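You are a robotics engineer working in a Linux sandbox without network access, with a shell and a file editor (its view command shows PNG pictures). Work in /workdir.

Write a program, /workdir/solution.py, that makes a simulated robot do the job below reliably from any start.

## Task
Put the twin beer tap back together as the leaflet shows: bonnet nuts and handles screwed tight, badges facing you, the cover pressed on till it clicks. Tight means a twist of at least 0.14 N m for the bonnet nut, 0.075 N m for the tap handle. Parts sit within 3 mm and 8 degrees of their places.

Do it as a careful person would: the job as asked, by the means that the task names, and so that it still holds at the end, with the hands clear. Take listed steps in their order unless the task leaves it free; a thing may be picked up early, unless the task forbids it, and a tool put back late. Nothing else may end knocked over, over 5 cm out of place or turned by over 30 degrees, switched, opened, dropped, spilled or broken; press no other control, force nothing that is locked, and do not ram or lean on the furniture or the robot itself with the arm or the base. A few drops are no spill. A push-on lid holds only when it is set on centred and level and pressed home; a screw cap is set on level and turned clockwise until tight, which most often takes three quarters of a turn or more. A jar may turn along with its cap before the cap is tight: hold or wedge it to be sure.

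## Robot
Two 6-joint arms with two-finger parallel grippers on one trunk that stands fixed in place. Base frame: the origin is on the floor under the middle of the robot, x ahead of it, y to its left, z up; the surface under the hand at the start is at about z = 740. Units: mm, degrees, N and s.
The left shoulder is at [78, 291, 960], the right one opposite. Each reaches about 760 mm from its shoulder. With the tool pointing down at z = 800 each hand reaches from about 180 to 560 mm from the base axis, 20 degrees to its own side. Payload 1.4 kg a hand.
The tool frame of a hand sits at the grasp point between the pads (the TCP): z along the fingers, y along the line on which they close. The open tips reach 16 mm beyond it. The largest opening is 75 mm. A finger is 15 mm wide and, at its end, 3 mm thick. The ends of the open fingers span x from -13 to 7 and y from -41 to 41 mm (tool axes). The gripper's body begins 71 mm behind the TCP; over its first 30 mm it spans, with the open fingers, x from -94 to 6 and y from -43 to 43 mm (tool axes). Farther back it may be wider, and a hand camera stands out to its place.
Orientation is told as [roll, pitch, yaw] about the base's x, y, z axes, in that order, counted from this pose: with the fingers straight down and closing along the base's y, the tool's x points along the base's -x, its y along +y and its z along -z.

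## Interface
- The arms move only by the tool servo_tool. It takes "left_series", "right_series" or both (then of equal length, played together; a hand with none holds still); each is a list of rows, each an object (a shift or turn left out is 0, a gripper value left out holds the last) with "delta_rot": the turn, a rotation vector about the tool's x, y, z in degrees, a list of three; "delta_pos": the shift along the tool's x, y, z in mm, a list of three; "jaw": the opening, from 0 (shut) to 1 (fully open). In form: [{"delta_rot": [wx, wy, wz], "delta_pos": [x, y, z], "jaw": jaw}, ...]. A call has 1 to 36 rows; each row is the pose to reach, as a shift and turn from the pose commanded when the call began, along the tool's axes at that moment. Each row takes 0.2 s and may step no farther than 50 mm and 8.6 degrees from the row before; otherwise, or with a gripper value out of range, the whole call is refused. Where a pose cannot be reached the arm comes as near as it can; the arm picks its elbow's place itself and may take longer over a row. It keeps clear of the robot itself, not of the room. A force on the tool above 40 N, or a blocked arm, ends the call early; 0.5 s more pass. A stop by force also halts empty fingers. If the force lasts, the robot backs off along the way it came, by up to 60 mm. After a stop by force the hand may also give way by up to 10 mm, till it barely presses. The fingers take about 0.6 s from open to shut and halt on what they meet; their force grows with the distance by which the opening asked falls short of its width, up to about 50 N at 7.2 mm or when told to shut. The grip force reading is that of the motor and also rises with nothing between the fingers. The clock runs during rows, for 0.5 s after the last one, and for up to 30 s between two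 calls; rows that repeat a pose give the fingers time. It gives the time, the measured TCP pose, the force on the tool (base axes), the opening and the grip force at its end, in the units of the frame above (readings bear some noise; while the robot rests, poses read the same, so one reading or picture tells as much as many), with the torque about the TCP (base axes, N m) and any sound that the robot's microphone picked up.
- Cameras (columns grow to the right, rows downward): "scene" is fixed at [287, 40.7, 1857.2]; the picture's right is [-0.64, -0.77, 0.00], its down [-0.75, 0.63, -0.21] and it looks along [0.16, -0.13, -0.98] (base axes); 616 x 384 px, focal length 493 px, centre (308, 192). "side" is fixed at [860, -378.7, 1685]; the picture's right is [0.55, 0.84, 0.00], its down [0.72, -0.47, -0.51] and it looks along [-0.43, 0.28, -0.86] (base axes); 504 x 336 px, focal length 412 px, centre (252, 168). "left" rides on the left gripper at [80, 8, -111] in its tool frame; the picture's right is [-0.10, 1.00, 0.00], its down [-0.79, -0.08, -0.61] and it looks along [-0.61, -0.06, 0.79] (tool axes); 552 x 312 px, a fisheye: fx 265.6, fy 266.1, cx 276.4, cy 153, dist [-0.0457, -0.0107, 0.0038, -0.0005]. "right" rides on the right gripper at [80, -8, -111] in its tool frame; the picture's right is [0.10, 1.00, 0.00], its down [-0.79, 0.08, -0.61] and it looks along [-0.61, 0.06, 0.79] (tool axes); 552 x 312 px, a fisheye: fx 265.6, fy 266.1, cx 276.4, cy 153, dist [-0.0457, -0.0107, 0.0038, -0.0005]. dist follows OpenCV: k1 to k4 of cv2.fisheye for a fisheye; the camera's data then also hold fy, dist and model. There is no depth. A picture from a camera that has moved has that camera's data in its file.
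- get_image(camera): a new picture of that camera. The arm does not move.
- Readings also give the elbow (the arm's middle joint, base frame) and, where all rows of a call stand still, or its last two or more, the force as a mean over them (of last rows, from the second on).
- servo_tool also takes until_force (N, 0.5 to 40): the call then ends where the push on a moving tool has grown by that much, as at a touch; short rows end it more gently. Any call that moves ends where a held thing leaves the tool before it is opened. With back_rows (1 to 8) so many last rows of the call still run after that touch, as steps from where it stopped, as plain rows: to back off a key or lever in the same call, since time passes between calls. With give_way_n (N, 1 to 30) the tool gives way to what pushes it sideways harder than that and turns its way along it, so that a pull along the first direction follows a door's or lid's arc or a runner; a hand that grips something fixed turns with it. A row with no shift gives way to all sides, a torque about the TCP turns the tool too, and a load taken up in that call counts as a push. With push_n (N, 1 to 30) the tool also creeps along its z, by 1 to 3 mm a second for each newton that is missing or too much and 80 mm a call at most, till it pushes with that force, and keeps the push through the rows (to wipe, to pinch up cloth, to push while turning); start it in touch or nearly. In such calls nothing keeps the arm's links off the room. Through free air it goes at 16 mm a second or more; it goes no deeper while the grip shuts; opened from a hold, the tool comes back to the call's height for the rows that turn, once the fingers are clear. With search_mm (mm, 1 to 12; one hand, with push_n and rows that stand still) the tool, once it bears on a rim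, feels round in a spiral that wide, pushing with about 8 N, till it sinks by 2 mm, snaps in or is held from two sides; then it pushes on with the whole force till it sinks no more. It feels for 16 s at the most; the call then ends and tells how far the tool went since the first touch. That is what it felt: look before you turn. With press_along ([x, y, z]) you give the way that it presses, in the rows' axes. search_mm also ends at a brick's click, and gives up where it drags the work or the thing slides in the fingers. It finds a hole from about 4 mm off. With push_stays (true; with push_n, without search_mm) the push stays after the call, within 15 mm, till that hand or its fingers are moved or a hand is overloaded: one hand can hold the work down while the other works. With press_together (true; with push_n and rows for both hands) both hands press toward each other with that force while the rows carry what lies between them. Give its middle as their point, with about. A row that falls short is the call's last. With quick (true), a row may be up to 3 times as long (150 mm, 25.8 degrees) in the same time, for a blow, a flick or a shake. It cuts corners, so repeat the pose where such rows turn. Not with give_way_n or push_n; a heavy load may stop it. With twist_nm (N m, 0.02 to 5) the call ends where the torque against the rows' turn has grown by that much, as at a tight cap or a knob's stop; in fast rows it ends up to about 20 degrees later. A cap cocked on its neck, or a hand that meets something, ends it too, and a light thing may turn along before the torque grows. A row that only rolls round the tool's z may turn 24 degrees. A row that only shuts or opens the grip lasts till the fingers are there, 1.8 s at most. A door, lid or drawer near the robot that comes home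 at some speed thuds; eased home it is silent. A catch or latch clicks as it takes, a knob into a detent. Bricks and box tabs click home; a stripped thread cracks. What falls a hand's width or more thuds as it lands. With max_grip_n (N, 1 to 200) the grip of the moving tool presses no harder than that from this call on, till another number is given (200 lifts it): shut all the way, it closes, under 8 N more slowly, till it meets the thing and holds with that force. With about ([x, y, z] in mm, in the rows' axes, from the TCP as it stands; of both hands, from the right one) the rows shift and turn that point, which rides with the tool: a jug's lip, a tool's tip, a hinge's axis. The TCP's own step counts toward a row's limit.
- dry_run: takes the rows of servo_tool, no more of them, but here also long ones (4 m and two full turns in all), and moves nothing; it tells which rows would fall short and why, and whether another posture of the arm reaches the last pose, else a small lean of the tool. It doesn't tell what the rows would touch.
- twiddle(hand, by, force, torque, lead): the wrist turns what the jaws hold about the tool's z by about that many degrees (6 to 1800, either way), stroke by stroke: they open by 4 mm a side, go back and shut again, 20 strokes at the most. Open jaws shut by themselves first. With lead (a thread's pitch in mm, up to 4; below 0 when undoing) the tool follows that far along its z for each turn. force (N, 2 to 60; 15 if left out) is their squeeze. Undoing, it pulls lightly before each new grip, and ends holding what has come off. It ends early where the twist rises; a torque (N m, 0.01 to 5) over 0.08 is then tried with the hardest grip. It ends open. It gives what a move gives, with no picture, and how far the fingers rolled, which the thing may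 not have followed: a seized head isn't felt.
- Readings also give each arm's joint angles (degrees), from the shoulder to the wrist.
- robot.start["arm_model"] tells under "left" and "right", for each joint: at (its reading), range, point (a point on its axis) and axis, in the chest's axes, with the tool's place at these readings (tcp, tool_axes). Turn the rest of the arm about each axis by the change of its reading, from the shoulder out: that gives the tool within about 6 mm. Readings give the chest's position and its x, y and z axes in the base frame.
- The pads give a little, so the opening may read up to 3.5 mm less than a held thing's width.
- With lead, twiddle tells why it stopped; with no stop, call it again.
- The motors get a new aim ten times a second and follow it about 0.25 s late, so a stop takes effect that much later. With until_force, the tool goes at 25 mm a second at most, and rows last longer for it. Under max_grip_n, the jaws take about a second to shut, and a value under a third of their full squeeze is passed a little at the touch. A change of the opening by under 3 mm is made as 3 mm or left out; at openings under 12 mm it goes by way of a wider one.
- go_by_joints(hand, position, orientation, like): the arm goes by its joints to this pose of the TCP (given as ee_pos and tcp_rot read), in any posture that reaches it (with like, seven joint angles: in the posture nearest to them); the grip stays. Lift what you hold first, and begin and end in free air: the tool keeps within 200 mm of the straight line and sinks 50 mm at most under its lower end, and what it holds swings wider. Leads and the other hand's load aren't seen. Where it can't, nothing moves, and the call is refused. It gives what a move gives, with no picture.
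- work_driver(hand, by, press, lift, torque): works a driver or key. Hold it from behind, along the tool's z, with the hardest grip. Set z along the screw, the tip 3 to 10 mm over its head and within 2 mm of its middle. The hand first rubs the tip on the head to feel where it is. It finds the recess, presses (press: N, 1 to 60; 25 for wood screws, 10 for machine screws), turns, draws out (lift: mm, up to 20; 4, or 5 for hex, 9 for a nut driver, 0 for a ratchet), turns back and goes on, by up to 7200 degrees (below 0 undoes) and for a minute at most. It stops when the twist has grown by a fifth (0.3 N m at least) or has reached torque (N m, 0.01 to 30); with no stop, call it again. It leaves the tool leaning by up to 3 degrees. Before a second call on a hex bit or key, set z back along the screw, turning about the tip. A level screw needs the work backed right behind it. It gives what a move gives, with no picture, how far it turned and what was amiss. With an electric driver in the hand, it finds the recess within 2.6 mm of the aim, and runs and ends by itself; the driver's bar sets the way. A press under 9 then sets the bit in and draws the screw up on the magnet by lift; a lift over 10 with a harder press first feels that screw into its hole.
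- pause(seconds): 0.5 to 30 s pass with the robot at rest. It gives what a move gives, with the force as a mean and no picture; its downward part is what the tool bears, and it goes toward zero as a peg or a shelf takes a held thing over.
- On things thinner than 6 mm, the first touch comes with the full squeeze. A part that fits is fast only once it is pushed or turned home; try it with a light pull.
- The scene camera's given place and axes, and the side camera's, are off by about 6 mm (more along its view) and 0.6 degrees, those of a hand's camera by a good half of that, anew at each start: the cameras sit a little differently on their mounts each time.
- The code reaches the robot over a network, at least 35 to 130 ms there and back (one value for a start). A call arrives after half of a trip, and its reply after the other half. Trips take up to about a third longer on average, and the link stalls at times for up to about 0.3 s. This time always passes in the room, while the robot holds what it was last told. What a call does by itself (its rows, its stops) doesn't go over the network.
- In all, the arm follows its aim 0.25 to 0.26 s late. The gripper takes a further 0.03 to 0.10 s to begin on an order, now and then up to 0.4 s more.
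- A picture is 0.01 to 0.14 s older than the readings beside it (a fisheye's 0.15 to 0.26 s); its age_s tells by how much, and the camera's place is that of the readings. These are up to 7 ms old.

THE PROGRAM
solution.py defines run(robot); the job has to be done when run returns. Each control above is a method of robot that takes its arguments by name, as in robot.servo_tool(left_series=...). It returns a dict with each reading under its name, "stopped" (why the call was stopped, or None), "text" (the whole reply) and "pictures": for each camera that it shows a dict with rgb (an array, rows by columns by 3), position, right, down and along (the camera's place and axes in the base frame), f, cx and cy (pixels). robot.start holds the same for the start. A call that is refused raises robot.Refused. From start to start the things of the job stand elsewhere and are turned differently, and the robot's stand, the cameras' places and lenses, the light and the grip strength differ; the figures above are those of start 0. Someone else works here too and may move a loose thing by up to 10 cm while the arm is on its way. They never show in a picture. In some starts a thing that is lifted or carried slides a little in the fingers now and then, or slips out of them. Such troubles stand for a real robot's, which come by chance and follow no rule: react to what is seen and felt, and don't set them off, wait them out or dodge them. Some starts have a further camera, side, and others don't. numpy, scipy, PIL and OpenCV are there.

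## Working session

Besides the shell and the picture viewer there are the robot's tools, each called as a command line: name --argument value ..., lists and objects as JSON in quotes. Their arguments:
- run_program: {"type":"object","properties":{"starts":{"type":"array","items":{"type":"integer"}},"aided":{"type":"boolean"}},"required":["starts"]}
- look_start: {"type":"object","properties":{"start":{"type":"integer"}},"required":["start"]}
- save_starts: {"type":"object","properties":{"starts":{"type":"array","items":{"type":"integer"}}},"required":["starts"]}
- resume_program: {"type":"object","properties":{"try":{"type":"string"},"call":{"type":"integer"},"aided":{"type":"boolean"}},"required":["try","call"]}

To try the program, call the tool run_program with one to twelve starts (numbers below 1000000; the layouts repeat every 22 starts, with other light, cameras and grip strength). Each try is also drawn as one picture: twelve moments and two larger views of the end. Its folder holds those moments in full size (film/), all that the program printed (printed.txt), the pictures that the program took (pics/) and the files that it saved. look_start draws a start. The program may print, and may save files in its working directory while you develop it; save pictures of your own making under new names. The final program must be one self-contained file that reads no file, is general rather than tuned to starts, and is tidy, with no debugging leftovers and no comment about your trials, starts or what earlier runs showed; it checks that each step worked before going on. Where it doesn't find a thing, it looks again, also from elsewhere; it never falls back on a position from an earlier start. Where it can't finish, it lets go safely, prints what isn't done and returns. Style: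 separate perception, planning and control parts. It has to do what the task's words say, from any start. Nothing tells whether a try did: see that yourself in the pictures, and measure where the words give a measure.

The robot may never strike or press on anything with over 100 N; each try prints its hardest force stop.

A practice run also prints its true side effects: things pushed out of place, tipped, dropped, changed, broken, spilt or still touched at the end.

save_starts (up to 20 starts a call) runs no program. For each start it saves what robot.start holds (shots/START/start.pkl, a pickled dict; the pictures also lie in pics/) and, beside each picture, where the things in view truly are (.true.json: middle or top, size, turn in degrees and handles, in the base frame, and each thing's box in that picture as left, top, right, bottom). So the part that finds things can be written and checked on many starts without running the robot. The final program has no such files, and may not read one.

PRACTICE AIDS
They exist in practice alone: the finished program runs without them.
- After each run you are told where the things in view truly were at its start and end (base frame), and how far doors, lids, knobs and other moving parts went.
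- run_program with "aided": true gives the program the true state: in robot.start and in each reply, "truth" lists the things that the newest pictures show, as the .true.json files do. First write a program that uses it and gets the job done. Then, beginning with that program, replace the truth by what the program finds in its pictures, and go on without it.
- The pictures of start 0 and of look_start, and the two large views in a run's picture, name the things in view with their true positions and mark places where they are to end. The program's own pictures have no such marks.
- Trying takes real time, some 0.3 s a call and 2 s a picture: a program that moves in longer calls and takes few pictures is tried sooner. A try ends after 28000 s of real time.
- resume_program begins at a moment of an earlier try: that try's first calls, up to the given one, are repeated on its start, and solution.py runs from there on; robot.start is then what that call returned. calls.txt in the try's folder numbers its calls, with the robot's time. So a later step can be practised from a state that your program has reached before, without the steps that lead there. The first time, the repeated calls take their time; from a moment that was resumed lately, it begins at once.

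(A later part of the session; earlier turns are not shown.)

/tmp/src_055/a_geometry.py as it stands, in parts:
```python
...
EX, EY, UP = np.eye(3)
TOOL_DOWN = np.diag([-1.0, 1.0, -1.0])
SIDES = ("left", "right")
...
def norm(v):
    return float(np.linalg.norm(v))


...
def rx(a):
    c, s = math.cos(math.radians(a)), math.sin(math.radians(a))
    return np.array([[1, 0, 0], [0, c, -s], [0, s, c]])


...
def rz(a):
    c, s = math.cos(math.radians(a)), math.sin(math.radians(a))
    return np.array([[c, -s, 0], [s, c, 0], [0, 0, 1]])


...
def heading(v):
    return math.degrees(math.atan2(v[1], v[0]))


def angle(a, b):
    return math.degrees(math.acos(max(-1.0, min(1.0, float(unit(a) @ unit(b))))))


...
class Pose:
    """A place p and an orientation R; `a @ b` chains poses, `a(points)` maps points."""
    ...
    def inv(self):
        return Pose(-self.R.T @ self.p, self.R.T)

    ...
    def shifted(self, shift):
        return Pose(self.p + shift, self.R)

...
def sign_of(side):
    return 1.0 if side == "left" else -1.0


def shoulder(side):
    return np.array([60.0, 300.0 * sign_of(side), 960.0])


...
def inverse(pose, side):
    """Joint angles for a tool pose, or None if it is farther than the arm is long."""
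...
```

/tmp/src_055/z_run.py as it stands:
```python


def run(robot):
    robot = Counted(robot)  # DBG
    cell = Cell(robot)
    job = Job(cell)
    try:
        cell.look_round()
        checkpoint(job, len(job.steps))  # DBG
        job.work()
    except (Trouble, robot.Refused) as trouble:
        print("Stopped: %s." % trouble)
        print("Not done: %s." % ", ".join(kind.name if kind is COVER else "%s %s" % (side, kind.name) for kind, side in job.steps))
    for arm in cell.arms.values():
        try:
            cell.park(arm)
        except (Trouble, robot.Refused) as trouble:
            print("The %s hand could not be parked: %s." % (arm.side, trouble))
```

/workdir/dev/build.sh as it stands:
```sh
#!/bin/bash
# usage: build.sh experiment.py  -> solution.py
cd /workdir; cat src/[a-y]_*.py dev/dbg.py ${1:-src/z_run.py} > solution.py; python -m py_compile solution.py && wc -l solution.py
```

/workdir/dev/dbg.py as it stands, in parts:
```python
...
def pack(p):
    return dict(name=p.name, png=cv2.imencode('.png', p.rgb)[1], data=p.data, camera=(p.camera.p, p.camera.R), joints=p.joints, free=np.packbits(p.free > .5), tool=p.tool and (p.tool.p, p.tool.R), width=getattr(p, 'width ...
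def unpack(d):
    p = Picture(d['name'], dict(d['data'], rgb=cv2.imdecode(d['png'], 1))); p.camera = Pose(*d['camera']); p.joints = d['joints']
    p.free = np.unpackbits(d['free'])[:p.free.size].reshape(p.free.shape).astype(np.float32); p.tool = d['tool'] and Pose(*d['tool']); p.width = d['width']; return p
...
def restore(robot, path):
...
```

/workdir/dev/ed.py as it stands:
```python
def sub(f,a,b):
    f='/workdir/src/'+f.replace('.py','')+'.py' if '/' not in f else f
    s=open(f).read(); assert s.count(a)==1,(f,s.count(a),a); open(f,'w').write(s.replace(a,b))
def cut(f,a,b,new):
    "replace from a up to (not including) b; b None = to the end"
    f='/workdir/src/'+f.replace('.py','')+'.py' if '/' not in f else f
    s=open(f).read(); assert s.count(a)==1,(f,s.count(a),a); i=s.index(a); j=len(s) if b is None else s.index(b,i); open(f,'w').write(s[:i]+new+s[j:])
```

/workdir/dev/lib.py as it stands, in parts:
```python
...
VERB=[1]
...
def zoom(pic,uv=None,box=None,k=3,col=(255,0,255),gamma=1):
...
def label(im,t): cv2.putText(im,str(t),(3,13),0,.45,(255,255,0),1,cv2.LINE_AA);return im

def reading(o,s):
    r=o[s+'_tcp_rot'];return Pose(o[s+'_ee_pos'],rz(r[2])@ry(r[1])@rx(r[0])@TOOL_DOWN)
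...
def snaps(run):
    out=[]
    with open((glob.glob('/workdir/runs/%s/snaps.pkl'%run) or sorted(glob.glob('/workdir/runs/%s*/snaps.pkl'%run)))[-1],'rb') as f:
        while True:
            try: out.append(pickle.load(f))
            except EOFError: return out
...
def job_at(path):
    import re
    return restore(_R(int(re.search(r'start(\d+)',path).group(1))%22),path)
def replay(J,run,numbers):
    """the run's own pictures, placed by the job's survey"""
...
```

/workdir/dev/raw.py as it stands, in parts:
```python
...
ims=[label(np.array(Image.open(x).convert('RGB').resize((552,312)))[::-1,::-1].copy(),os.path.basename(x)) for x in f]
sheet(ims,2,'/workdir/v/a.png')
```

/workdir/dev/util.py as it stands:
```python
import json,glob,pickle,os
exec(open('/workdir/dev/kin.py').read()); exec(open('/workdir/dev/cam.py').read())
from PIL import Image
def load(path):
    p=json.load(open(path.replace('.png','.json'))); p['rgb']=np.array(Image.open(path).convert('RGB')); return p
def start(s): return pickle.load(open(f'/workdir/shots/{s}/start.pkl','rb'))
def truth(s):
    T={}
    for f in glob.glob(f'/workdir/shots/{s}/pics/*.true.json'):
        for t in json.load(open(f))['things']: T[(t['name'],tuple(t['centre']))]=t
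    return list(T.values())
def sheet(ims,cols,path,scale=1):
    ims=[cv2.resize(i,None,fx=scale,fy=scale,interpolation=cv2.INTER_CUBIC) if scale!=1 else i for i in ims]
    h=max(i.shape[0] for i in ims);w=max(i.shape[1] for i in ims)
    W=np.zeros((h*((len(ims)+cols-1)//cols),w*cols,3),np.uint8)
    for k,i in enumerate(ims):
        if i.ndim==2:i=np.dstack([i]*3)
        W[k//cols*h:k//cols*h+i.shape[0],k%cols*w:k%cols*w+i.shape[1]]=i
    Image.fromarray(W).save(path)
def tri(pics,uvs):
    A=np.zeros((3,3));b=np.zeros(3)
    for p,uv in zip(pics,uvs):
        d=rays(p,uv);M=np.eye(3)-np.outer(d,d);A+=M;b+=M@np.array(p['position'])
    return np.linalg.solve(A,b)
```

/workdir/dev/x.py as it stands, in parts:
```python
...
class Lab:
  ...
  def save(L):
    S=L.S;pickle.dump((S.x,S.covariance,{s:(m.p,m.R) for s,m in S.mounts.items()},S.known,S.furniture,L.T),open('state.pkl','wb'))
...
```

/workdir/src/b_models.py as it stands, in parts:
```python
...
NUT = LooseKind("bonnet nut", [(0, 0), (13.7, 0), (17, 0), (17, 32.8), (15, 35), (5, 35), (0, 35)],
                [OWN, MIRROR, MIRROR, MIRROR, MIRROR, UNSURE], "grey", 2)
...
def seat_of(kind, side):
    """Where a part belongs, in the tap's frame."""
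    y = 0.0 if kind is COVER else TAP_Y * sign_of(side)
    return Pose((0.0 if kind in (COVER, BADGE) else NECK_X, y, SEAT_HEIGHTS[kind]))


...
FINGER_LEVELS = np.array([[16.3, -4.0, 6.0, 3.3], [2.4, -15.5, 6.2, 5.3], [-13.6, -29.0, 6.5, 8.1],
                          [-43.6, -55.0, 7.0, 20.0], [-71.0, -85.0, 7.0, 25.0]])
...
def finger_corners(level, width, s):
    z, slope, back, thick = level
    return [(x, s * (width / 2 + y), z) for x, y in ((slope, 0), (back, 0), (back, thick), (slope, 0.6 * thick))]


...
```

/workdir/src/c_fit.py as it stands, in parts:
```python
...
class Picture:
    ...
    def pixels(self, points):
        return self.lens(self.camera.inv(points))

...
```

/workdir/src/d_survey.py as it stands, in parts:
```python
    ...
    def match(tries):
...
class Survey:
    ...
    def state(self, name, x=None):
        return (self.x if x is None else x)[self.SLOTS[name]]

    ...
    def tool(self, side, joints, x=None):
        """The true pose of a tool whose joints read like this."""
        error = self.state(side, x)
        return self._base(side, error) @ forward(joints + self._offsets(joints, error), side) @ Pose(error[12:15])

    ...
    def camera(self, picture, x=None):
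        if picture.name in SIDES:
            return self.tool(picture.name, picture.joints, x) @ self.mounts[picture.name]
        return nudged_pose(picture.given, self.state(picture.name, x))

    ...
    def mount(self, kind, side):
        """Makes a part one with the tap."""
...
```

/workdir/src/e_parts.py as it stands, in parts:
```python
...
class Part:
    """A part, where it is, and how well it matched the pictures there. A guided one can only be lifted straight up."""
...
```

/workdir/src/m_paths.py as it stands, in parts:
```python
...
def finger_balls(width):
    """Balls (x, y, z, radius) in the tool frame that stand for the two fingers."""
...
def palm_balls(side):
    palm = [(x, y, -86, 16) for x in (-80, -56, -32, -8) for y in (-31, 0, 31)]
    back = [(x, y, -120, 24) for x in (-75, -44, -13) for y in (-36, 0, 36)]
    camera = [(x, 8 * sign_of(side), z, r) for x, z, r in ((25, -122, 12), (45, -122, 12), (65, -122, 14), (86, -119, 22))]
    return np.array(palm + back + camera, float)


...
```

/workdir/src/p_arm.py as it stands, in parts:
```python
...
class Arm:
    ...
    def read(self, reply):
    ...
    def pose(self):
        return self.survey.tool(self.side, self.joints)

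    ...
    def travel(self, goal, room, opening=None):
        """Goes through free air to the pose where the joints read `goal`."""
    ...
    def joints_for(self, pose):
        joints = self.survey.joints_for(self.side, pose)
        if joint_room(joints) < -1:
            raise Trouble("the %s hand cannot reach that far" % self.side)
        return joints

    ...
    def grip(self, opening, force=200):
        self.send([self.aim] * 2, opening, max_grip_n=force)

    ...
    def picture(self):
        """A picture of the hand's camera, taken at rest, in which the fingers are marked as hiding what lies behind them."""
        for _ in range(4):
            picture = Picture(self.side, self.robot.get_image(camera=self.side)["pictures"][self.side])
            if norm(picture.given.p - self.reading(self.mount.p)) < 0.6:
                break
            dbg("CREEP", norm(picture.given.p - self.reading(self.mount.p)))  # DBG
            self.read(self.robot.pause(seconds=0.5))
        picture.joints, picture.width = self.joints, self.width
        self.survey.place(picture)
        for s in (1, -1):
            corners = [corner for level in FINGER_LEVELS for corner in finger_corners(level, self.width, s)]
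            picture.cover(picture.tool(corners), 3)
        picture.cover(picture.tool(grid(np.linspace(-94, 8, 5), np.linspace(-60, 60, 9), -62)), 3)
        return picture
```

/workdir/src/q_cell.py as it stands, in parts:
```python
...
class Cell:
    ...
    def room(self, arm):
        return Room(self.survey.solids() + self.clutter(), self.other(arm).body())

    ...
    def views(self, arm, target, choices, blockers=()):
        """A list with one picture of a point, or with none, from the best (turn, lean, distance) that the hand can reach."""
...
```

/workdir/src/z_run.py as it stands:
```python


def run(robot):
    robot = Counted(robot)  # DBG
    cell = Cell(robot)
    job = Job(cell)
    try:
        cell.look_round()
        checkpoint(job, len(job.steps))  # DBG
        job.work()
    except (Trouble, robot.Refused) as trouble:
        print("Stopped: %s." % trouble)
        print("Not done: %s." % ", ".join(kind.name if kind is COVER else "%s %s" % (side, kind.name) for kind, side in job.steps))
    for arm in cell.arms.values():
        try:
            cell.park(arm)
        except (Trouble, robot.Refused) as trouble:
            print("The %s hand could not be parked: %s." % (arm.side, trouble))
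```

```bash
cd /workdir && awk '/^STEP handle left/{f=1} f' runs/060_start1/log.txt | grep -E "^(measure|inspect|Route|TROUBLE|gripped|STEP)" | cut -c1-200 | head -24; cat > /tmp/a.py <<'E'
from lib import *
VERB[0]=0
J=job_at('060_start1/cp_4.pkl');C=J.cell;S=C.survey
nut=Part(NUT,S.pose('tap')@seat_of(NUT,'left'))
sn=[s for s in snaps('060_start1') if s['kind']=='handle' and s['held'] is None]
ims=[]
for s in sn:
    p=unpack(s['pic']); P=p.camera@Pose(*s['seen'])
    if P.p[2]<780 and abs(P.p[1])<100:
        print(s['no'],p.name,p.tool.p.round(),p.tool.R.round(2).tolist(),P.p.round(),P.axis); last=p; ims.append(label(zoom(p,k=1),s['no']))
        if s['no'] in(130,) or len(ims)==2:
          for d in (0,10,20):
            T=p.tool.shifted(-d*UP); Q=T.inv(nut.surface); B=palm_balls(p.name); D=np.linalg.norm(Q[:,None]-B[:,:3],axis=2)-B[:,3]; i,j=np.unravel_index(D.argmin(),D.shape)
            F=finger_balls(31); E=np.linalg.norm(Q[:,None]-F[:,:3],axis=2)-F[:,3]
            print('  ',d,T.p.round(),round(D.min(),1),Q[i].round(),B[j],'finger',round(E.min(),1),'lever top',T.inv(S.pose('left lever')((0,0,72))).round())
E
dev/py /tmp/a.py
```

```text
STEP handle left
measure handle [(88, -169, 0.85, 0.77), (88, -169, 0.84, 0.76)]
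inspect handle [385.17, 5.93, 750.46] 87.72 0.81
measure seat ring [(90, -23, 0.38, 0.41), (43, 1, 0.44, 0.58), (0, 104, 0.33, 0.41)]
Route hand fit 2.09 ('left', 38, 50) [-150.0, 16.0, 10.0] 88
TROUBLE handle left the left hand met something
measure handle [(88, 107, 0.86, 0.77), (88, 106, 0.87, 0.78)]
inspect handle [590.44, -324.02, 750.58] 87.78 0.81
measure bonnet nut [(90, 101, 0.64, 0.3), (93, -75, 0.49, 0.29), (2, 10, 0.58, 0.27), (92, -76, 0.48, 0.29), (102, 99, 0.22, 0.3), (180, -159, 0.58, 0.25)]
measure seat ring [(50, 16, 0.81, 0.71), (90, -75, 0.52, 0.48), (1, 166, 0.33, 0.44)]
measure cover [(36, 12, 0.63, 0.56), (2, -1, 0.39, 0.34)]
Route hand fit 1.34 ('right', 18, 70) [55.0, -314.0, 11.0] 88
gripped 17.2 17
STEP handle right
measure handle [(87, -169, 0.83, 0.79), (87, -169, 0.83, 0.79)]
inspect handle [385.28, 5.94, 750.46] 86.82 0.81
Route hand fit 1.92 ('right', 37, 50) [-150.0, 16.0, 10.0] 87
TROUBLE handle right the right hand met something
measure handle [(87, -169, 0.83, 0.78), (87, -169, 0.84, 0.78)]
inspect handle [385.23, 5.9, 750.47] 87.03 0.81
Route hand fit 2.46 ('left', 37, 50) [-150.0, 16.0, 10.0] 87
TROUBLE handle right the left hand met something
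measure handle [(87, -169, 0.84, 0.77), (87, -169, 0.84, 0.77)]
inspect handle [385.46, 5.75, 750.4] 86.9 0.81
108 left [411.  10. 803.] [[-0.78, -0.19, 0.6], [-0.15, 0.98, 0.11], [-0.61, -0.0, -0.79]] [427.  14. 749.] [-0.98 -0.19  0.05]
109 left [410.  12. 778.] [[-0.78, -0.19, 0.59], [-0.15, 0.98, 0.12], [-0.61, 0.0, -0.8]] [427.  14. 749.] [-0.98 -0.19  0.05]
   0 [410.  12. 778.] 26.2 [-87.  34. -44.] [-80.  31. -86.  16.] finger 18.2 lever top [-114.   38.  -55.]
   10 [410.  12. 768.] 20.1 [-93.  34. -52.] [-80.  31. -86.  16.] finger 18.2 lever top [-120.   38.  -63.]
   20 [410.  12. 758.] 16.0 [-99.  34. -60.] [-80.  31. -86.  16.] finger 18.2 lever top [-126.   38.  -71.]
129 right [411.  11. 804.] [[-0.79, -0.19, 0.59], [-0.15, 0.98, 0.11], [-0.6, -0.0, -0.8]] [427.  14. 748.] [-0.98 -0.18  0.06]
130 right [411.  10. 778.] [[-0.79, -0.18, 0.58], [-0.15, 0.98, 0.1], [-0.59, -0.01, -0.81]] [426.  14. 749.] [-0.98 -0.18  0.06]
   0 [411.  10. 778.] 24.1 [-86.  36. -47.] [-80.  31. -86.  16.] finger 16.7 lever top [-113.   39.  -58.]
   10 [411.  10. 768.] 17.9 [-92.  36. -55.] [-80.  31. -86.  16.] finger 16.9 lever top [-119.   39.  -66.]
   20 [411.  10. 758.] 13.7 [-98.  36. -63.] [-80.  31. -86.  16.] finger 16.7 lever top [-125.   39.  -74.]
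131 left [411.  11. 801.] [[-0.79, -0.19, 0.59], [-0.14, 0.98, 0.12], [-0.6, 0.01, -0.8]] [428.  14. 748.] [-0.98 -0.19  0.06]
132 left [412.  10. 780.] [[-0.78, -0.18, 0.59], [-0.15, 0.98, 0.11], [-0.6, -0.0, -0.8]] [427.  14. 749.] [-0.98 -0.19  0.06]
133 right [374.   1. 804.] [[-0.78, -0.19, 0.59], [-0.16, 0.98, 0.11], [-0.6, -0.01, -0.8]] [427.  14. 748.] [-0.98 -0.19  0.05]
134 right [372.   5. 780.] [[-0.78, -0.19, 0.6], [-0.15, 0.98, 0.11], [-0.61, -0.0, -0.79]] [427.  14. 748.] [-0.98 -0.19  0.05]
```

```bash
cd /workdir && cat > /tmp/a.py <<'E'
from lib import *
VERB[0]=0
ims=[]
for run,cp in (('060_start1','cp_13'),('060_start20','cp_13'),('060_start7','cp_13')):
    J=job_at(run+'/%s.pkl'%cp);C=J.cell;S=C.survey
    nos=[int(os.path.basename(f).split('_')[0]) for f in sorted(glob.glob('/workdir/runs/%s/pics/*_side.png'%run))][:1]
    p=replay(J,run,nos)[0]
    for side in SIDES:
        T=S.tool(side,inverse(Pose((240,290*sign_of(side),1010),TOOL_DOWN),side)) if nos[0] else S.tool(side,inverse(reading(C.robot.start,side),side))
        uv=p.pixels(T((-44,0,-60)))
        box=np.array([(x,y,z) for x in np.linspace(-94,6,8) for y in (-43,43) for z in (-71,)]+[(-94,y,-71) for y in np.linspace(-43,43,8)],float)
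        ims.append(zoom(p,[(p.pixels(T(box)),(255,255,0)),(p.pixels(T(np.array([(-92,36,-55),(-92,-36,-55),(0,0,16.)]))),(255,0,255))],(uv[0]-42,uv[1]-42,uv[0]+42,uv[1]+42),5,gamma=.6))
Image.fromarray(np.vstack([np.hstack(ims[0::2]),np.hstack(ims[1::2])])).save('/workdir/v/a.png')
E
rm -f v/a.png; dev/py /tmp/a.py
```

```text
Traceback (most recent call last):
  File "/tmp/a.py", line 5, in <module>
    J=job_at(run+'/%s.pkl'%cp);C=J.cell;S=C.survey
  File "/workdir/dev/lib.py", line 64, in job_at
    return restore(_R(int(re.search(r'start(\d+)',path).group(1))%22),path)
                   ~~^^^^^^^^^^^^^^^^^^^^^^^^^^^^^^^^^^^^^^^^^^^^^^^^
  File "/workdir/dev/lib.py", line 60, in __init__
    def __init__(s,n): s.start=start(n); s.Refused=Exception
                               ~~~~~^^^
  File "<string>", line 3, in start
FileNotFoundError: [Errno 2] No such file or directory: '/workdir/shots/20/start.pkl'
```

View /workdir/v/a.png

```text
The path /workdir/v/a.png does not exist. Please provide a valid path.
```

save_starts --starts '[20]'

```text
shots/20: start.pkl, pics/000_scene.true.json, pics/000_right.true.json, pics/000_left.true.json, pics/000_side.true.json
```

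```bash
cd /workdir && rm -f v/a.png; dev/py /tmp/a.py
```

```text
(no output)
```

View /workdir/v/a.png

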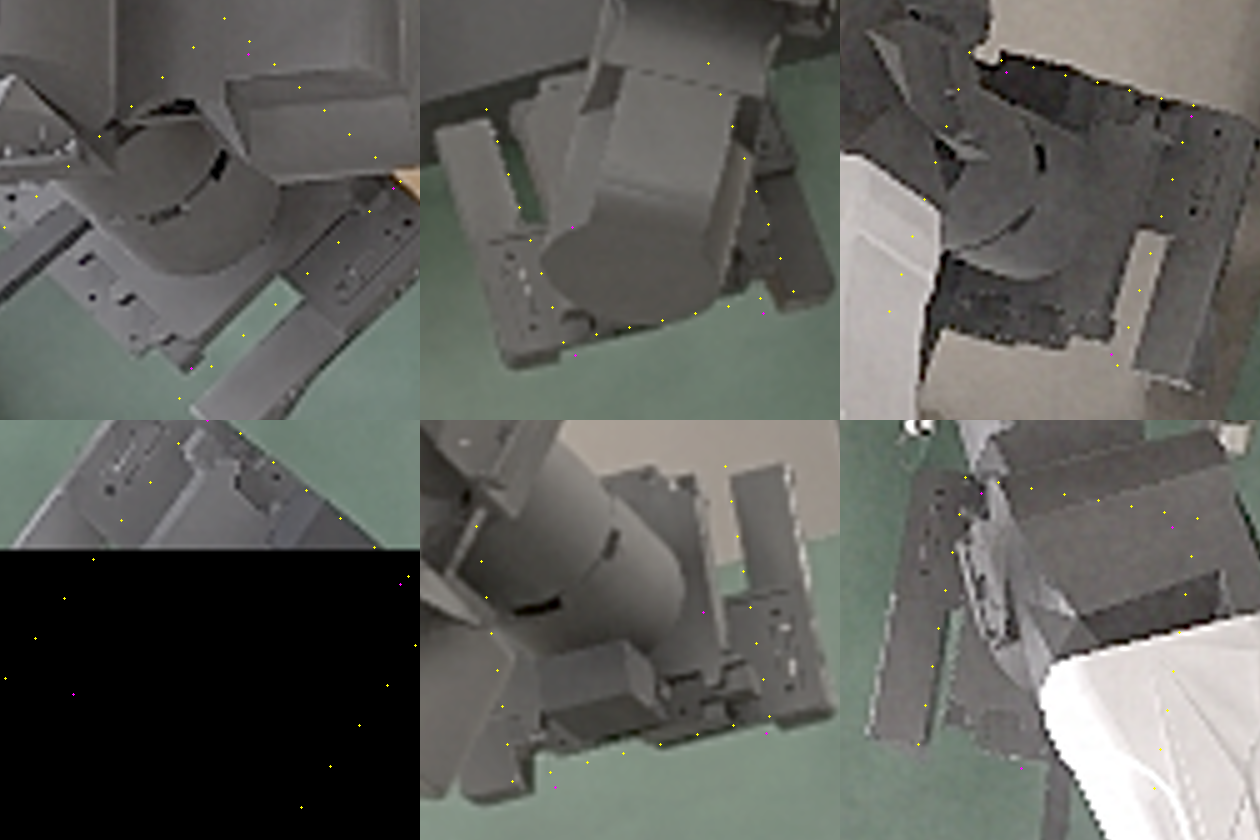

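```bash
cd /workdir && grep "CHECKPOINT 13" runs/060_start1/log.txt; cat > /tmp/e5.py <<'E'
from ed import *
sub('p_arm','''self.reading(self.mount.p)) < 0.6:''','''self.reading(self.mount.p)) < 2:''')
E
dev/py /tmp/e5.py; cat > dev/x9.py <<'E'


def run(robot):
    J = restore(robot, '060_start1/cp_13.pkl'); C = J.cell; S = C.survey; L, R = C.arms['left'], C.arms['right']
    out = []
    for yaw, opening, lean in ((0, 30, 0), (-90, 30, 0), (0, 30, -40)):
        T = Pose((330, 90, 960), rz(yaw) @ rx(lean) @ TOOL_DOWN)
        try: L.travel(L.joints_for(T), C.room(L), opening)
        except Trouble as t: print(t); continue
        L.grip(opening)
        ps = C.views(R, L.pose((-44, 0, -50)), [(90 - heading(T.p - shoulder('right')) + t, l, d) for l in (90, 80, 70) for t in (0, -10, -20) for d in (280, 330)])
        for p in ps:
            out.append((pack(p), (L.pose.p, L.pose.R), L.width))
    pickle.dump(out, open('hand.pkl', 'wb')); print(len(out))
E
sed -i 's/ps = C.views(R,/ps = C.views(R,/' dev/x9.py; dev/build.sh dev/x9.py
```

```text
CHECKPOINT 13 call 48 real 75 cpu 19 rss 444
2908 solution.py
```

resume_program --try "060_start1" --call 48

```text
start 1: the program ran to its end; ended at 80 s after 14 calls; force stops 0; side effects: none; picture: runs/062_start1/film.png
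truly, at the start (base frame, mm): seat ring middle [370.0, -96.0, 746.0], turned 100.0 degrees; ball lever middle [509.0, 276.0, 788.0], turned -90.0 degrees; friction ring middle [570.0, 47.0, 750.0], turned -111.0 degrees; beer badge middle [509.0, 201.0, 783.0], turned -90.0 degrees; seat ring middle [390.0, -431.0, 746.0], turned -55.0 degrees; ball lever middle [448.0, -271.0, 788.0], turned -97.0 degrees; friction ring middle [481.0, -337.0, 751.0], turned 155.0 degrees; water badge middle [457.0, -197.0, 783.0], turned -97.0 degrees; bonnet nut middle [315.0, 61.0, 757.0], turned -160.0 degrees; tap handle middle [382.0, 6.0, 751.0], turned 96.0 degrees; bonnet nut middle [408.0, -184.0, 767.0], turned 87.0 degrees; tap handle middle [587.0, -322.0, 751.0], turned -73.0 degrees; manifold cover middle [241.0, 0.0, 747.0], turned 32.0 degrees; parts board middle [408.0, -266.0, 759.0], turned -97.0 degrees; parts board middle [469.0, 276.0, 759.0], turned -90.0 degrees
truly, at the end (base frame, mm): seat ring middle [370.0, -96.0, 746.0], turned 100.0 degrees; ball lever middle [509.0, 276.0, 788.0], turned -90.0 degrees; friction ring middle [570.0, 47.0, 750.0], turned -111.0 degrees; beer badge middle [509.0, 201.0, 783.0], turned -90.0 degrees; seat ring middle [390.0, -431.0, 746.0], turned -55.0 degrees; ball lever middle [448.0, -271.0, 788.0], turned -97.0 degrees; friction ring middle [481.0, -337.0, 751.0], turned 155.0 degrees; water badge middle [457.0, -197.0, 783.0], turned -97.0 degrees; bonnet nut middle [315.0, 61.0, 757.0], turned -160.0 degrees; tap handle middle [382.0, 6.0, 751.0], turned 96.0 degrees; bonnet nut middle [408.0, -184.0, 767.0], turned 87.0 degrees; tap handle middle [587.0, -322.0, 751.0], turned -73.0 degrees; manifold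 cover middle [241.0, 0.0, 747.0], turned 32.0 degrees; parts board middle [469.0, 276.0, 759.0], turned -90.0 degrees; parts board middle [408.0, -266.0, 759.0], turned -97.0 degrees; leaflet middle [779.0, -140.0, 873.0], turned -96.0 degrees
3
```

```bash
cd /workdir && cat > /tmp/a.py <<'E'
from lib import *
VERB[0]=0
ims=[]
for d,(tp,tR),w in pickle.load(open(glob.glob('/workdir/runs/061_*/hand.pkl')[0],'rb')):
    p=unpack(d);T=Pose(tp,tR);uv=p.pixels(T((-40,0,-55)))
    y=w/2+12
    fin=np.concatenate([np.linspace(a,b,8) for A,B in zip(FINGER_LEVELS,FINGER_LEVELS[1:]) for s in (1,-1) for a,b in zip(finger_corners(A,w,s),finger_corners(B,w,s))])
    box=np.array([(x,s*43,-71) for x in np.linspace(-94,6,11) for s in (1,-1)]+[(x,y,-71) for y in np.linspace(-43,43,9) for x in (-94,6)],float)
    ims.append(zoom(p,[(p.pixels(T(box)),(255,255,0)),(p.pixels(T(fin)),(0,255,255)),(p.pixels(T(np.array([(-92,36,-55),(-92,-36,-55)]))),(255,0,255))],(uv[0]-85,uv[1]-85,uv[0]+85,uv[1]+85),3,gamma=.55)[::-1,::-1])
    print(T.inv(p.camera.p).round())
Image.fromarray(np.hstack(ims)).save('/workdir/v/a.png')
E
rm -f v/a.png; dev/py /tmp/a.py
```

```text
Traceback (most recent call last):
  File "/tmp/a.py", line 4, in <module>
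    for d,(tp,tR),w in pickle.load(open(glob.glob('/workdir/runs/061_*/hand.pkl')[0],'rb')):
                                        ~~~~~~~~~~~~~~~~~~~~~~~~~~~~~~~~~~~~~~~~~^^^
IndexError: list index out of range
```

View /workdir/v/a.png

```text
The path /workdir/v/a.png does not exist. Please provide a valid path.
```

```bash
cd /workdir && sed -i 's/061_/062_/' /tmp/a.py; dev/py /tmp/a.py
```

```text
[ -38. -257.   62.]
[-300.   -4.   63.]
[ -46. -127.  199.]
```

View /workdir/v/a.png

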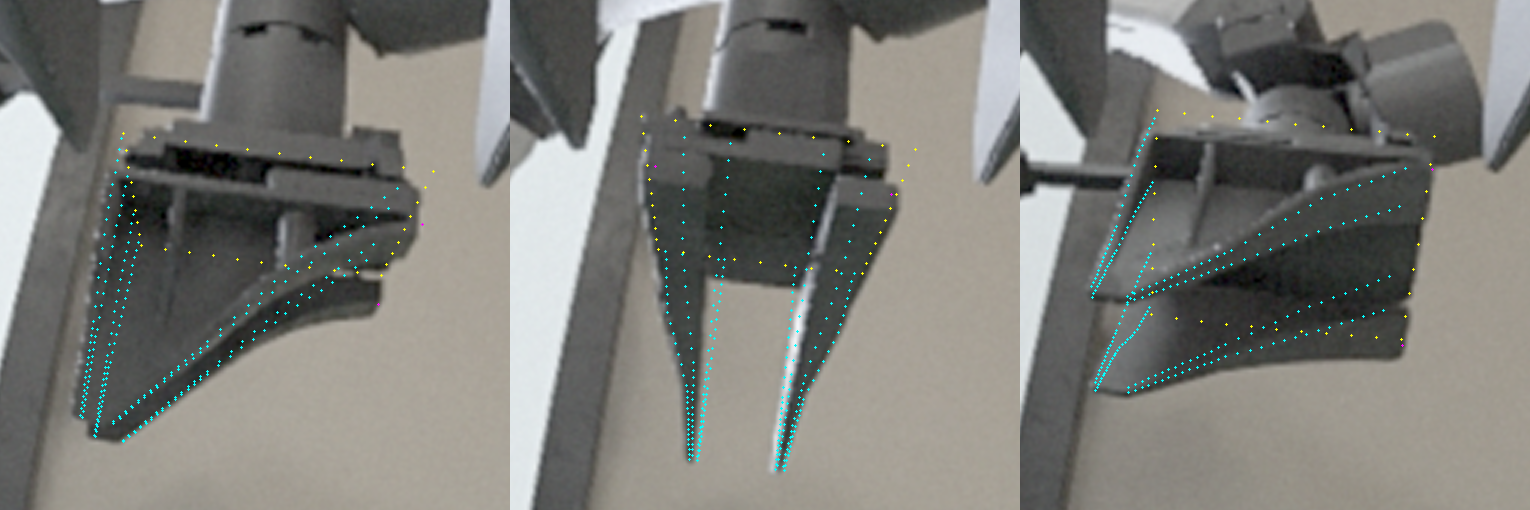

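```bash
cd /workdir && grep -n "JOINT_LOW\b.*=\|JOINT_HIGH.*=" src/a_geometry.py | head -3; n=$(grep -n "^TROUBLE.*stopped on its way" runs/060_start16/log.txt | cut -d: -f1); sed -n "$((n-9)),$((n+6))p" runs/060_start16/log.txt | cut -c1-150; echo; n=$(grep -n "^TROUBLE.*stopped on its way" runs/060_start5/log.txt | cut -d: -f1); head -$n runs/060_start5/log.txt | grep "send r" | tail -3 | cut -c1-130;  sed -n "$((n-4)),$((n-2))p" runs/060_start5/log.txt | cut -c1-130; sed -n 66,110p src/m_paths.py
```

```text
122:JOINT_LOW = np.array([-148.0, -88.0, 20.0, -88.0, 2.0, -118.0])
123:JOINT_HIGH = np.array([173.0, 118.0, 175.0, 88.0, 178.0, 118.0])
RESISTS [0.08, 0.22, 0.28, 0.27] 0.23
  send r 3 to [454.0, 1.7, 956.7] err [0.6, 0.5, -0.4] [-0.2, -0.4, 0.6] F [-7.7, -3.5, 0.3] T [0.07, -0.07, -0.07] w 22.6 20.8  
  send r 2 to [453.8, 0.6, 955.8] err [0.4, -0.6, -1.3] [-0.1, -0.2, 0.6] F [2.6, 2.5, 1.0] T [-0.05, -0.01, 0.0] w 34.5 0.1 {'max_grip_n': 200} 
  send r 4 to [455.0, 0.8, 956.9] err [-0.4, 0.4, 0.0] [-0.2, -0.4, 0.5] F [-6.9, -3.9, -1.5] T [0.01, -0.06, -0.09] w 34.5 0.0  
  send r 5 to [456.6, 1.9, 1004.1] err [1.2, 1.4, 2.2] [-0.2, -0.4, 0.5] F [-6.4, -3.1, -2.2] T [0.01, -0.06, 0.0] w 34.5 0.0  
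CHECKPOINT 3 call 1050 real 1001 cpu 114 rss 417
STEP handle right
  send r 26 to [611.1, -396.3, 843.8] err [3.5, 1.4, 3.8] [0.3, -0.1, 0.7] F [-0.2, -0.9, 1.2] T [0.03, 0.04, -0.02] w 34.5 0.0  
  send r 7 to [613.4, -398.6, 844.3] err [6.2, 5.9, 4.3] [-0.2, -0.6, -6.0] F [-2.9, 0.7, 1.6] T [-0.05, 0.0, 0.0] w 34.5 0.0  right hand out of reach
TROUBLE handle right the right hand was stopped on its way
  send r 7 to [607.1, -396.4, 838.1] err [-0.5, 1.3, -1.9] [0.4, 0.2, 0.6] F [-0.5, -0.2, -1.1] T [0.03, -0.01, 0.01] w 34.5 0.1  
  send r 7 to [608.0, -404.0, 838.8] err [0.4, 0.5, -1.2] [0.1, 0.3, -0.0] F [-2.7, 1.2, 2.0] T [0.0, -0.02, -0.06] w 34.5 0.2  
CREEP 0.64
improve right doubt 2.6 ['tap', 'left board', 'right board', 'left lever', 'right lever'] [[1.0, 2.0], [0.0, 0.0], [63.0, 112.0], [0.0, 0.0], [0.0, 0.
improve right doubt 1.5 ['tap', 'left board', 'right board', 'left lever', 'right lever'] [[7.0, 9.0], [0.0, 0.0], [61.0, 109.0], [0.0, 0.0], [0.0, 0.
measure handle [(84, 72, 0.74, 0.78), (86, 71, 0.81, 0.78)]

  send r 5 to [451.4, -181.1, 903.2] err [-12.4, -11.7, 7.7] [-0.1, 0.5, -0.3] F [0.0, -0.6, -2.1] T [0.02, -0.01, -0.01] w 45.1 0
  send r 15 to [221.6, -303.2, 1019.4] err [-10.0, -12.0, 10.0] [-0.4, 0.3, 0.6] F [2.1, 0.8, 0.9] T [-0.03, -0.03, 0.05] w 45.1 0
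  send r 15 to [229.7, -306.2, 1029.5] err [-215.8, -272.5, 22.5] [-19.8, 23.3, -87.0] F [-1.7, -0.7, -1.0] T [-0.02, -0.07, -0.02
T 126 handle - fit 0.76 off [0.5, -0.5, 4.8] tilt 0 F [2, -2, -2] true 4.0 t0 e-t [-6, -1, 1] ('lev', [0, 0], 0)
from above 1.52 right 120 25.0
  send l 21 to [234.6, 295.5, 1007.5] err [0.3, 1.0, -2.2] [-0.1, -0.1, -0.0] F [0.2, -0.2, -2.4] T [0.02, -0.01, 0.02] w 31.3 0.0
def between(a, b, step):
    count = max(1, math.ceil(joint_way(a, b) / step))
    return [a + (b - a) * (k + 1) / count for k in range(count)]


def find_path(start, goal, gap_at, side, margin):
    """Joint-space corners from start to goal along which gap_at stays roomy; None if there is no such path."""
    ends = [(joints, gap_at(joints)) for joints in (start, goal)]

    def clear(joints):
        need = min([margin] + [gap - 2 + margin / 150 * joint_way(joints, end) for end, gap in ends])
        return gap_at(joints) >= need

    nodes, random = [start, goal], np.random.default_rng(0)
    for end in (start, goal):
        pose = forward(end, side)
        inward = unit((shoulder(side) - pose.p) * [1, 1, 0])
        nodes += [inverse(pose.shifted(UP * up + inward * back), side)
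                  for up, back in ((40, 0), (90, 0), (150, 0), (60, 60), (120, 100), (200, 100), (0, 100))]
    nodes += [start + random.uniform() * (goal - start) + random.normal(0, 1, 6) * [12, 20, 15, 20, 10, 10]
              - [0, 15, 0, 0, 0, 0] for _ in range(40)]
    nodes = nodes[:2] + [joints for joints in nodes[2:] if joint_room(joints) > 3 and clear(joints)]
    cost = np.array([[joint_way(a, b) + 30 for b in nodes] for a in nodes])
    checked = set()
    for _ in range(150):
        route, before = [1], dijkstra(cost, indices=0, return_predecessors=True)[1]
        while route[0] > 0:
            route.insert(0, before[route[0]])
        if route[0] < 0:
            return None
        for a, b in zip(route, route[1:]):
            if (a, b) not in checked and not all(map(clear, between(nodes[a], nodes[b], 20))):
                cost[a, b] = cost[b, a] = np.inf
                break
            checked.add((a, b))
        else:
            return [nodes[k] for k in route]
    return None


def view_pose(mount, target, yaw, lean, distance, upward=14.0):
    """The tool pose from which the hand's camera sees a target beyond the fingertips."""
    sight = mount.R @ [0, -math.sin(math.radians(upward)), math.cos(math.radians(upward))]
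    R = leaning(yaw, lean)
    return Pose(target - R @ (mount.p + distance * sight), R)
```

```bash
cd /workdir && n=$(grep -n "^TROUBLE.*stopped on its way" runs/060_start5/log.txt | cut -d: -f1); head -$n runs/060_start5/log.txt | grep "send r" | tail -22 | cut -c8-260 | sed -E 's/ F \[[^]]*\]//; s/\{.max_grip_n.: //; s/stops so far[^/]*//' | head -20; cat > /tmp/b.py <<'E'
import re,glob,ast,numpy as np
for f in sorted(glob.glob('/workdir/runs/060_*/log.txt')):
    E=[];R=[]
    for l in open(f):
        m=re.match(r'  send (.) (\d+) to (\[.*?\]) err (\[.*?\]) (\[.*?\]) F (\[.*?\])',l)
        if m and float(ast.literal_eval(m[3])[2])>985 and int(m[2])>8: E.append(np.linalg.norm(ast.literal_eval(m[4])));R.append(np.linalg.norm(ast.literal_eval(m[5])))
    print(f[-20:-8],np.round(np.percentile(E,[50,75,90,100]),1),np.round(np.percentile(R,[50,90,100]),1))
E
python /tmp/b.py
```

```text
r 18 to [450.5, -182.2, 859.1] err [-13.0, -12.9, 7.6] [-0.2, 0.7, -0.5] T [-0.02, 0.0, -0.05] w 45.1 0.1  
r 2 to [449.3, -181.8, 859.3] err [-14.2, -12.4, 7.8] [-0.3, 0.7, 0.0] T [0.0, 0.13, -0.06] w 32.7 28.4 30} 
r 19 to [449.8, -181.0, 858.6] err [-14.9, -10.6, 9.2] [0.2, 0.9, 0.6] T [0.14, -0.34, 0.09] w 32.7 27.7 {'twist_nm': 0.2} 
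r 2 to [450.3, -181.8, 858.4] err [-14.4, -11.5, 9.1] [0.3, 0.8, 0.5] T [0.05, 0.03, 0.0] w 44.6 0.1 200} 
r 19 to [449.5, -181.2, 859.4] err [-14.1, -11.8, 8.4] [-0.2, 0.7, -0.2] T [-0.02, 0.04, -0.03] w 44.6 0.0  
r 2 to [449.3, -180.9, 860.8] err [-14.3, -11.4, 9.8] [-0.2, 0.5, -0.1] T [0.05, 0.39, -0.03] w 32.7 28.5 30} 
r 19 to [450.0, -181.3, 859.8] err [-14.8, -10.9, 11.1] [0.1, 0.2, 1.1] T [-0.06, 0.16, 0.2] w 32.7 28.8 {'twist_nm': 0.2} 
r 2 to [450.2, -181.5, 859.0] err [-14.6, -11.2, 10.3] [-0.0, 0.4, 0.6] T [0.01, 0.01, 0.05] w 44.6 0.1 200} 
r 18 to [449.6, -182.5, 858.0] err [-13.9, -13.1, 7.6] [-0.1, 0.5, -0.2] T [-0.04, 0.03, -0.02] w 44.6 0.1  
r 2 to [449.4, -182.1, 859.1] err [-14.6, -11.9, 8.5] [-0.2, 0.8, 0.1] T [0.05, -0.26, 0.07] w 32.7 28.5 30} 
r 19 to [451.2, -182.4, 858.0] err [-13.3, -12.4, 9.7] [-0.0, 0.2, 2.5] T [-0.05, -0.05, 0.46] w 33.4 31.3 {'twist_nm': 0.2} 
r 2 to [450.1, -181.9, 856.9] err [-14.4, -11.9, 8.6] [0.0, 0.6, 0.5] T [-0.01, 0.01, 0.07] w 45.3 0.0 200} 
r 18 to [451.1, -181.9, 857.8] err [-12.4, -12.7, 7.7] [-0.3, 0.6, -0.1] T [0.02, 0.02, -0.03] w 45.3 0.0  
r 2 to [449.5, -181.8, 859.3] err [-14.0, -12.6, 9.2] [-0.2, 0.7, -0.1] T [0.08, 0.18, 0.0] w 33.4 28.4 30} 
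r 3 to [450.3, -181.5, 859.3] err [-13.0, -11.8, 9.7] [-0.5, 0.5, 1.2] T [0.03, 0.11, 0.21] w 33.1 27.3  
r 3 to [451.1, -180.6, 858.9] err [-11.9, -10.7, 9.8] [0.1, 0.0, 2.0] T [-0.05, 0.23, 0.26] w 32.4 27.5  
r 3 to [451.1, -180.8, 858.8] err [-11.6, -10.8, 9.9] [0.1, 0.2, 3.5] T [-0.02, 0.0, 0.51] w 33.1 31.1  
r 2 to [449.5, -180.2, 858.1] err [-13.2, -10.3, 9.2] [0.3, 0.4, 0.5] T [0.01, 0.05, 0.03] w 45.1 0.0 200} 
r 5 to [449.7, -182.2, 857.6] err [-13.7, -12.8, 7.6] [-0.1, 0.8, -0.4] T [-0.04, 0.03, -0.01] w 45.1 0.1  
r 5 to [451.4, -181.1, 903.2] err [-12.4, -11.7, 7.7] [-0.1, 0.5, -0.3] T [0.02, -0.01, -0.01] w 45.1 0.3  
s/060_start1 [2.1 2.7 8.7 9.2] [1.  1.4 1.5]
/060_start16 [2.5 3.5 4.9 7.3] [0.5 1.1 1.3]
/060_start18 [1.7 2.6 3.6 4.3] [0.4 0.7 0.8]
/060_start20 [2.7 3.6 4.4 6.1] [0.6 1.3 1.4]
s/060_start5 [  2.8   5.   20.3 348.3] [ 0.5  1.  92.2]
s/060_start7 [1.9 3.9 5.9 6.4] [0.6 1.3 1.4]
```

```bash
cd /workdir && cat > /tmp/b.py <<'E'
import re,glob,ast,numpy as np,sys
for f in ('060_start5','060_start1'):
    L=open('/workdir/runs/%s/log.txt'%f).read().split('\n'); last={'l':0,'r':0}; n=0
    for i,l in enumerate(L):
        m=re.match(r'  send (.) (\d+) to (\[.*?\]) err (\[.*?\]) (\[.*?\]) F (\[.*?\])',l)
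        if m:
            e=np.linalg.norm(ast.literal_eval(m[4])); z=ast.literal_eval(m[3])[2]
            if z>985 and int(m[2])>8: print('%d%s:%.0f'%(i,m[1],e),end=' ')
            if 'stopped' in l or 'reach' in l or 'twist' in l.split('}')[-1]: print('\n  ',i,re.sub(r'stops so far[^/]*','',l)[7:330])
    print()
E
python /tmp/b.py
```

```text
31l:2 48r:2 
   278 r 2 to [283.6, 19.6, 764.6] err [13.7, 13.1, -10.2] [4.0, -3.8, 0.2] F [-4.6, -4.5, 1.5] T [0.0, -0.02, 0.02] w 32.2 0.1 {'max_grip_n': 200} right hand out of reach, approached as far as the arm can: row 1 (row 1: the arm can't take that pose from this posture; short by 0.0 mm and 5.0 degrees)
280r:20 291l:5 342r:19 404l:3 474r:21 594l:2 635r:20 1090r:19 1191l:2 1192r:348 
   1192 r 15 to [229.7, -306.2, 1029.5] err [-215.8, -272.5, 22.5] [-19.8, 23.3, -87.0] F [-1.7, -0.7, -1.0] T [-0.02, -0.07, -0.02] w 34.0 0.0  right hand out of reach, approached as far as the arm can: row 1 (row 1: joint 4 at its end (1 is at the shoulder); short by 5.0 mm and 1.0 degrees)
1194r:8 1195r:3 1205r:3 1304r:2 1326l:3 1327r:3 1334r:3 1360r:3 1365l:2 1370r:5 1439r:2 1449l:2 1509r:1 1589r:3 1652l:2 1653r:3 1767r:1 
30l:1 50r:1 259r:1 330l:1 393r:1 423l:2 491r:2 
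   865 l 19 to [460.9, 60.1, 861.1] err [-0.9, -3.0, 1.9] [-0.7, 0.2, 4.1] F [3.9, -3.0, 1.9] T [-0.04, -0.2, -0.18] w 32.4 30.1 {'twist_nm': 0.2} stopped in row 19 (left hand): the torque grew by the amount asked; the commanded pose is now the measured one
881l:3 1063r:1 1081l:3 1183r:2 1184l:1 1289l:3 
   1299 r 2 to [413.4, 10.4, 771.5] err [10.9, 1.2, 20.1] [-0.0, -4.5, -3.5] F [-8.9, -6.1, 6.8] T [0.58, -0.85, 0.12] w 30.8 0.0  / stopped in row 2 (right hand): the force on the tool passed its limit at 40 N (the readings are from after the stop); the commanded pose is now the measured one
1303r:9 1306l:2 1338l:2 1353l:2 1434r:4 1531r:9 1613l:2 1711r:9 
```

```bash
cd /workdir && sed -n 255,284p runs/060_start5/log.txt | grep -v "^improve\|^slide\|CREEP" | cut -c1-150; awk '/^STEP friction ring right/{f=1} f' runs/060_start18/log.txt | grep "send" | cut -c8-45 | tr '\n' ';' | cut -c1-900; ls runs/060_start18/pics | wc -l
```

```text
T 21 seat r H fit 0.84 off [242.3, -267.2, 37.2] tilt 4 F [3, 0, -2] true 38.0 t2 e-t [-7, 0, -1]
  send r 24 to [293.3, 34.5, 787.8] err [10.2, 16.1, -7.9] [3.7, -3.0, -0.5] F [-3.1, -2.1, 0.2] T [0.42, -0.37, 0.0] w 16.3 58.5  
T 22 seat r H fit 0.83 off [13.7, 13.9, 24.2] tilt 5 F [-3, -2, 0] true 24.0 t4 e-t [-6, 0, -1]
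  send r 4 to [283.3, 17.7, 768.6] err [11.1, 13.7, -8.7] [3.9, -3.2, -0.1] F [-1.1, -0.2, -0.9] T [0.42, -0.41, -0.02] w 16.1 59.2  
  send r 2 to [283.7, 19.1, 765.0] err [12.1, 14.3, -11.8] [4.1, -3.3, 0.1] F [-8.2, -7.8, 0.6] T [0.55, -0.48, 0.01] w 16.1 58.8  
  send r 2 to [284.2, 19.7, 765.6] err [13.5, 14.8, -12.4] [4.3, -3.5, 0.4] F [-5.5, -5.5, -0.6] T [0.59, -0.46, 0.01] w 16.1 59.7  
T 23 seat r H fit 0.82 off [2.3, 0.4, 3.9] tilt 0 F [-6, -6, -1] true 4.0 t3 e-t [-7, 1, -1]
  send r 2 to [281.3, 17.0, 765.9] err [11.6, 12.1, -13.4] [3.7, -3.3, 0.2] F [2.7, 3.5, -3.5] T [0.53, -0.41, 0.03] w 16.1 59.3  
  send r 2 to [281.9, 18.4, 766.9] err [11.9, 12.4, -13.1] [3.8, -3.4, 0.3] F [2.4, 2.4, -3.1] T [0.5, -0.45, 0.05] w 16.1 58.7  
T 24 seat r H fit 0.83 off [-0.1, -1.1, 5.1] tilt 0 F [2, 2, -3] true 5.0 t3 e-t [-6, 1, 0]
  send r 3 to [281.8, 18.7, 765.1] err [11.8, 12.2, -9.8] [3.7, -3.5, 0.3] F [-7.5, -8.6, 0.3] T [0.49, -0.44, 0.0] w 16.1 59.2  
  send r 2 to [283.6, 19.6, 764.6] err [13.7, 13.1, -10.2] [4.0, -3.8, 0.2] F [-4.6, -4.5, 1.5] T [0.0, -0.02, 0.02] w 32.2 0.1 {'max_grip_n': 200} ri
  send r 4 to [268.0, 6.0, 808.8] err [-13.8, -13.1, 8.3] [-0.4, 0.3, 0.1] F [0.9, 1.4, -1.2] T [-0.01, -0.08, 0.03] w 32.2 0.0  
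  send r 13 to [219.8, -300.6, 1021.7] err [-12.0, -10.3, 12.8] [-0.2, 0.4, 0.1] F [2.4, -0.1, 2.9] T [0.04, 0.04, 0.01] w 32.2 0.0  
  send l 14 to [269.8, 58.3, 833.5] err [-1.8, 2.9, 0.9] [0.3, 0.2, 0.7] F [0.1, 0.4, 0.7] T [0.06, 0.04, 0.04] w 74.8 0.1  
  send l 11 to [247.5, 26.6, 838.9] err [0.2, 0.1, 0.3] [-0.3, -0.0, -0.4] F [-0.1, 0.5, 0.1] T [-0.01, 0.01, 0.02] w 74.8 0.0  
r 11 to [240.8, -287.4, 1009.0] err [0;l 10 to [334.2, 149.1, 890.3] err [-0.;l 9 to [299.1, 108.9, 888.4] err [-0.3;l 8 to [240.7, 288.2, 1010.2] err [0.1;r 6 to [293.9, -157.2, 894.1] err [-2.;r 10 to [316.6, -210.7, 893.1] err [-2;r 14 to [315.5, -362.6, 892.4] err [-1;r 10 to [295.3, -415.0, 893.2] err [-1;r 6 to [239.1, -285.6, 1009.7] err [-1;l 15 to [543.8, 219.4, 888.9] err [-1.;l 13 to [526.9, 163.5, 889.8] err [-0.;l 11 to [240.2, 287.4, 1009.4] err [-0;r 10 to [448.5, -52.5, 928.7] err [-4.;r 12 to [505.6, -156.9, 932.1] err [1.;r 15 to [531.0, -242.9, 895.3] err [-0;r 13 to [532.5, -299.5, 892.8] err [-1;r 12 to [526.9, -423.3, 878.6] err [-1;r 9 to [501.7, -496.8, 880.1] err [0.3;r 11 to [240.8, -285.1, 1010.1] err [0;r 12 to [431.4, -139.7, 855.2] err [-2;r 3 to [442.8, -160.4, 854.2] err [-0.;r 4 to [447.9, -158.0, 872.6] err [-1.;r 17 to [540.4, -207.5, 890.3] err [-1;r 1
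470
```

```bash
cd /workdir && cat > /tmp/a.py <<'E'
from lib import *
VERB[0]=0
J=job_at('060_start5/cp_10.pkl');S=J.cell.survey
print(S.state('right')[:6])
for s in snaps('060_start5'):
    if s['no'] in (20,21,22,23,24): print(s['no'],s['pic']['joints'], angle(Pose(*s['pic']['tool']).axis,-UP))
Q=np.array([s['pic']['joints'] for r in (1,5,7,16,18,20) for s in snaps('060_start%d'%r)])
print(Q.min(0),Q.max(0))
E
dev/py /tmp/a.py; python - <<'E'
import pickle
d=pickle.load(open('/workdir/shots/5/start.pkl','rb'))
print([j['range'] for j in d['arm_model']['right']['joints']] if 'joints' in d['arm_model']['right'] else str(d['arm_model']['right'])[:900])
E
```

```text
[-0.23  0.99  0.56  4.85  0.87 -0.45]
20 [ -8.57  41.94 104.08  20.86  65.11 108.13] 25.703051482504552
21 [ -9.86  38.75 103.22  25.48  65.45 106.69] 25.174549925083124
22 [48.27 69.89 47.2  79.28 74.48 25.52] 25.127875375204475
23 [48.55 73.   48.14 79.7  75.01 24.68] 28.59044069923058
24 [48.62 72.51 49.06 79.68 75.   25.12] 28.96392043705769
[ -43.47  -19.56   17.82  -71.76   36.77 -106.  ] [ 62.64  86.7  165.15  85.33 141.35 108.13]
{'at': [-38.45, 4.04, 0.0, 95.41, 80.4, 90.36, -38.28], 'range': [[-148.0, 173.0], [-88.0, 118.0], [0.0, 0.0], [2.0, 175.0], [-88.0, 88.0], [2.0, 178.0], [-118.0, 118.0]], 'point': [[60.0, -300.0, -40.9], [75.7, -312.4, 0.0], [75.7, -312.4, 0.0], [90.2, -324.0, 263.3], [287.2, -480.4, 282.3], [318.3, -505.1, 208.4], [287.3, -480.7, 173.0]], 'axis': [[0.0, 0.0, 1.0], [0.6218, 0.7832, 0.0], [0.0, 0.0, 0.0], [0.6218, 0.7832, 0.0], [0.6218, 0.7832, 0.0], [-0.7832, 0.6218, -0.0026], [-0.0018, -0.0065, -1.0]], 'slides': [False, False, False, False, False, False, False], 'tcp': [243.1, -481.5, 42.1], 'tool_axes': [[-1.0, 0.0029, 0.0018], [0.0029, 1.0, -0.0065], [-0.0018, -0.0065,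 -1.0]]}
```

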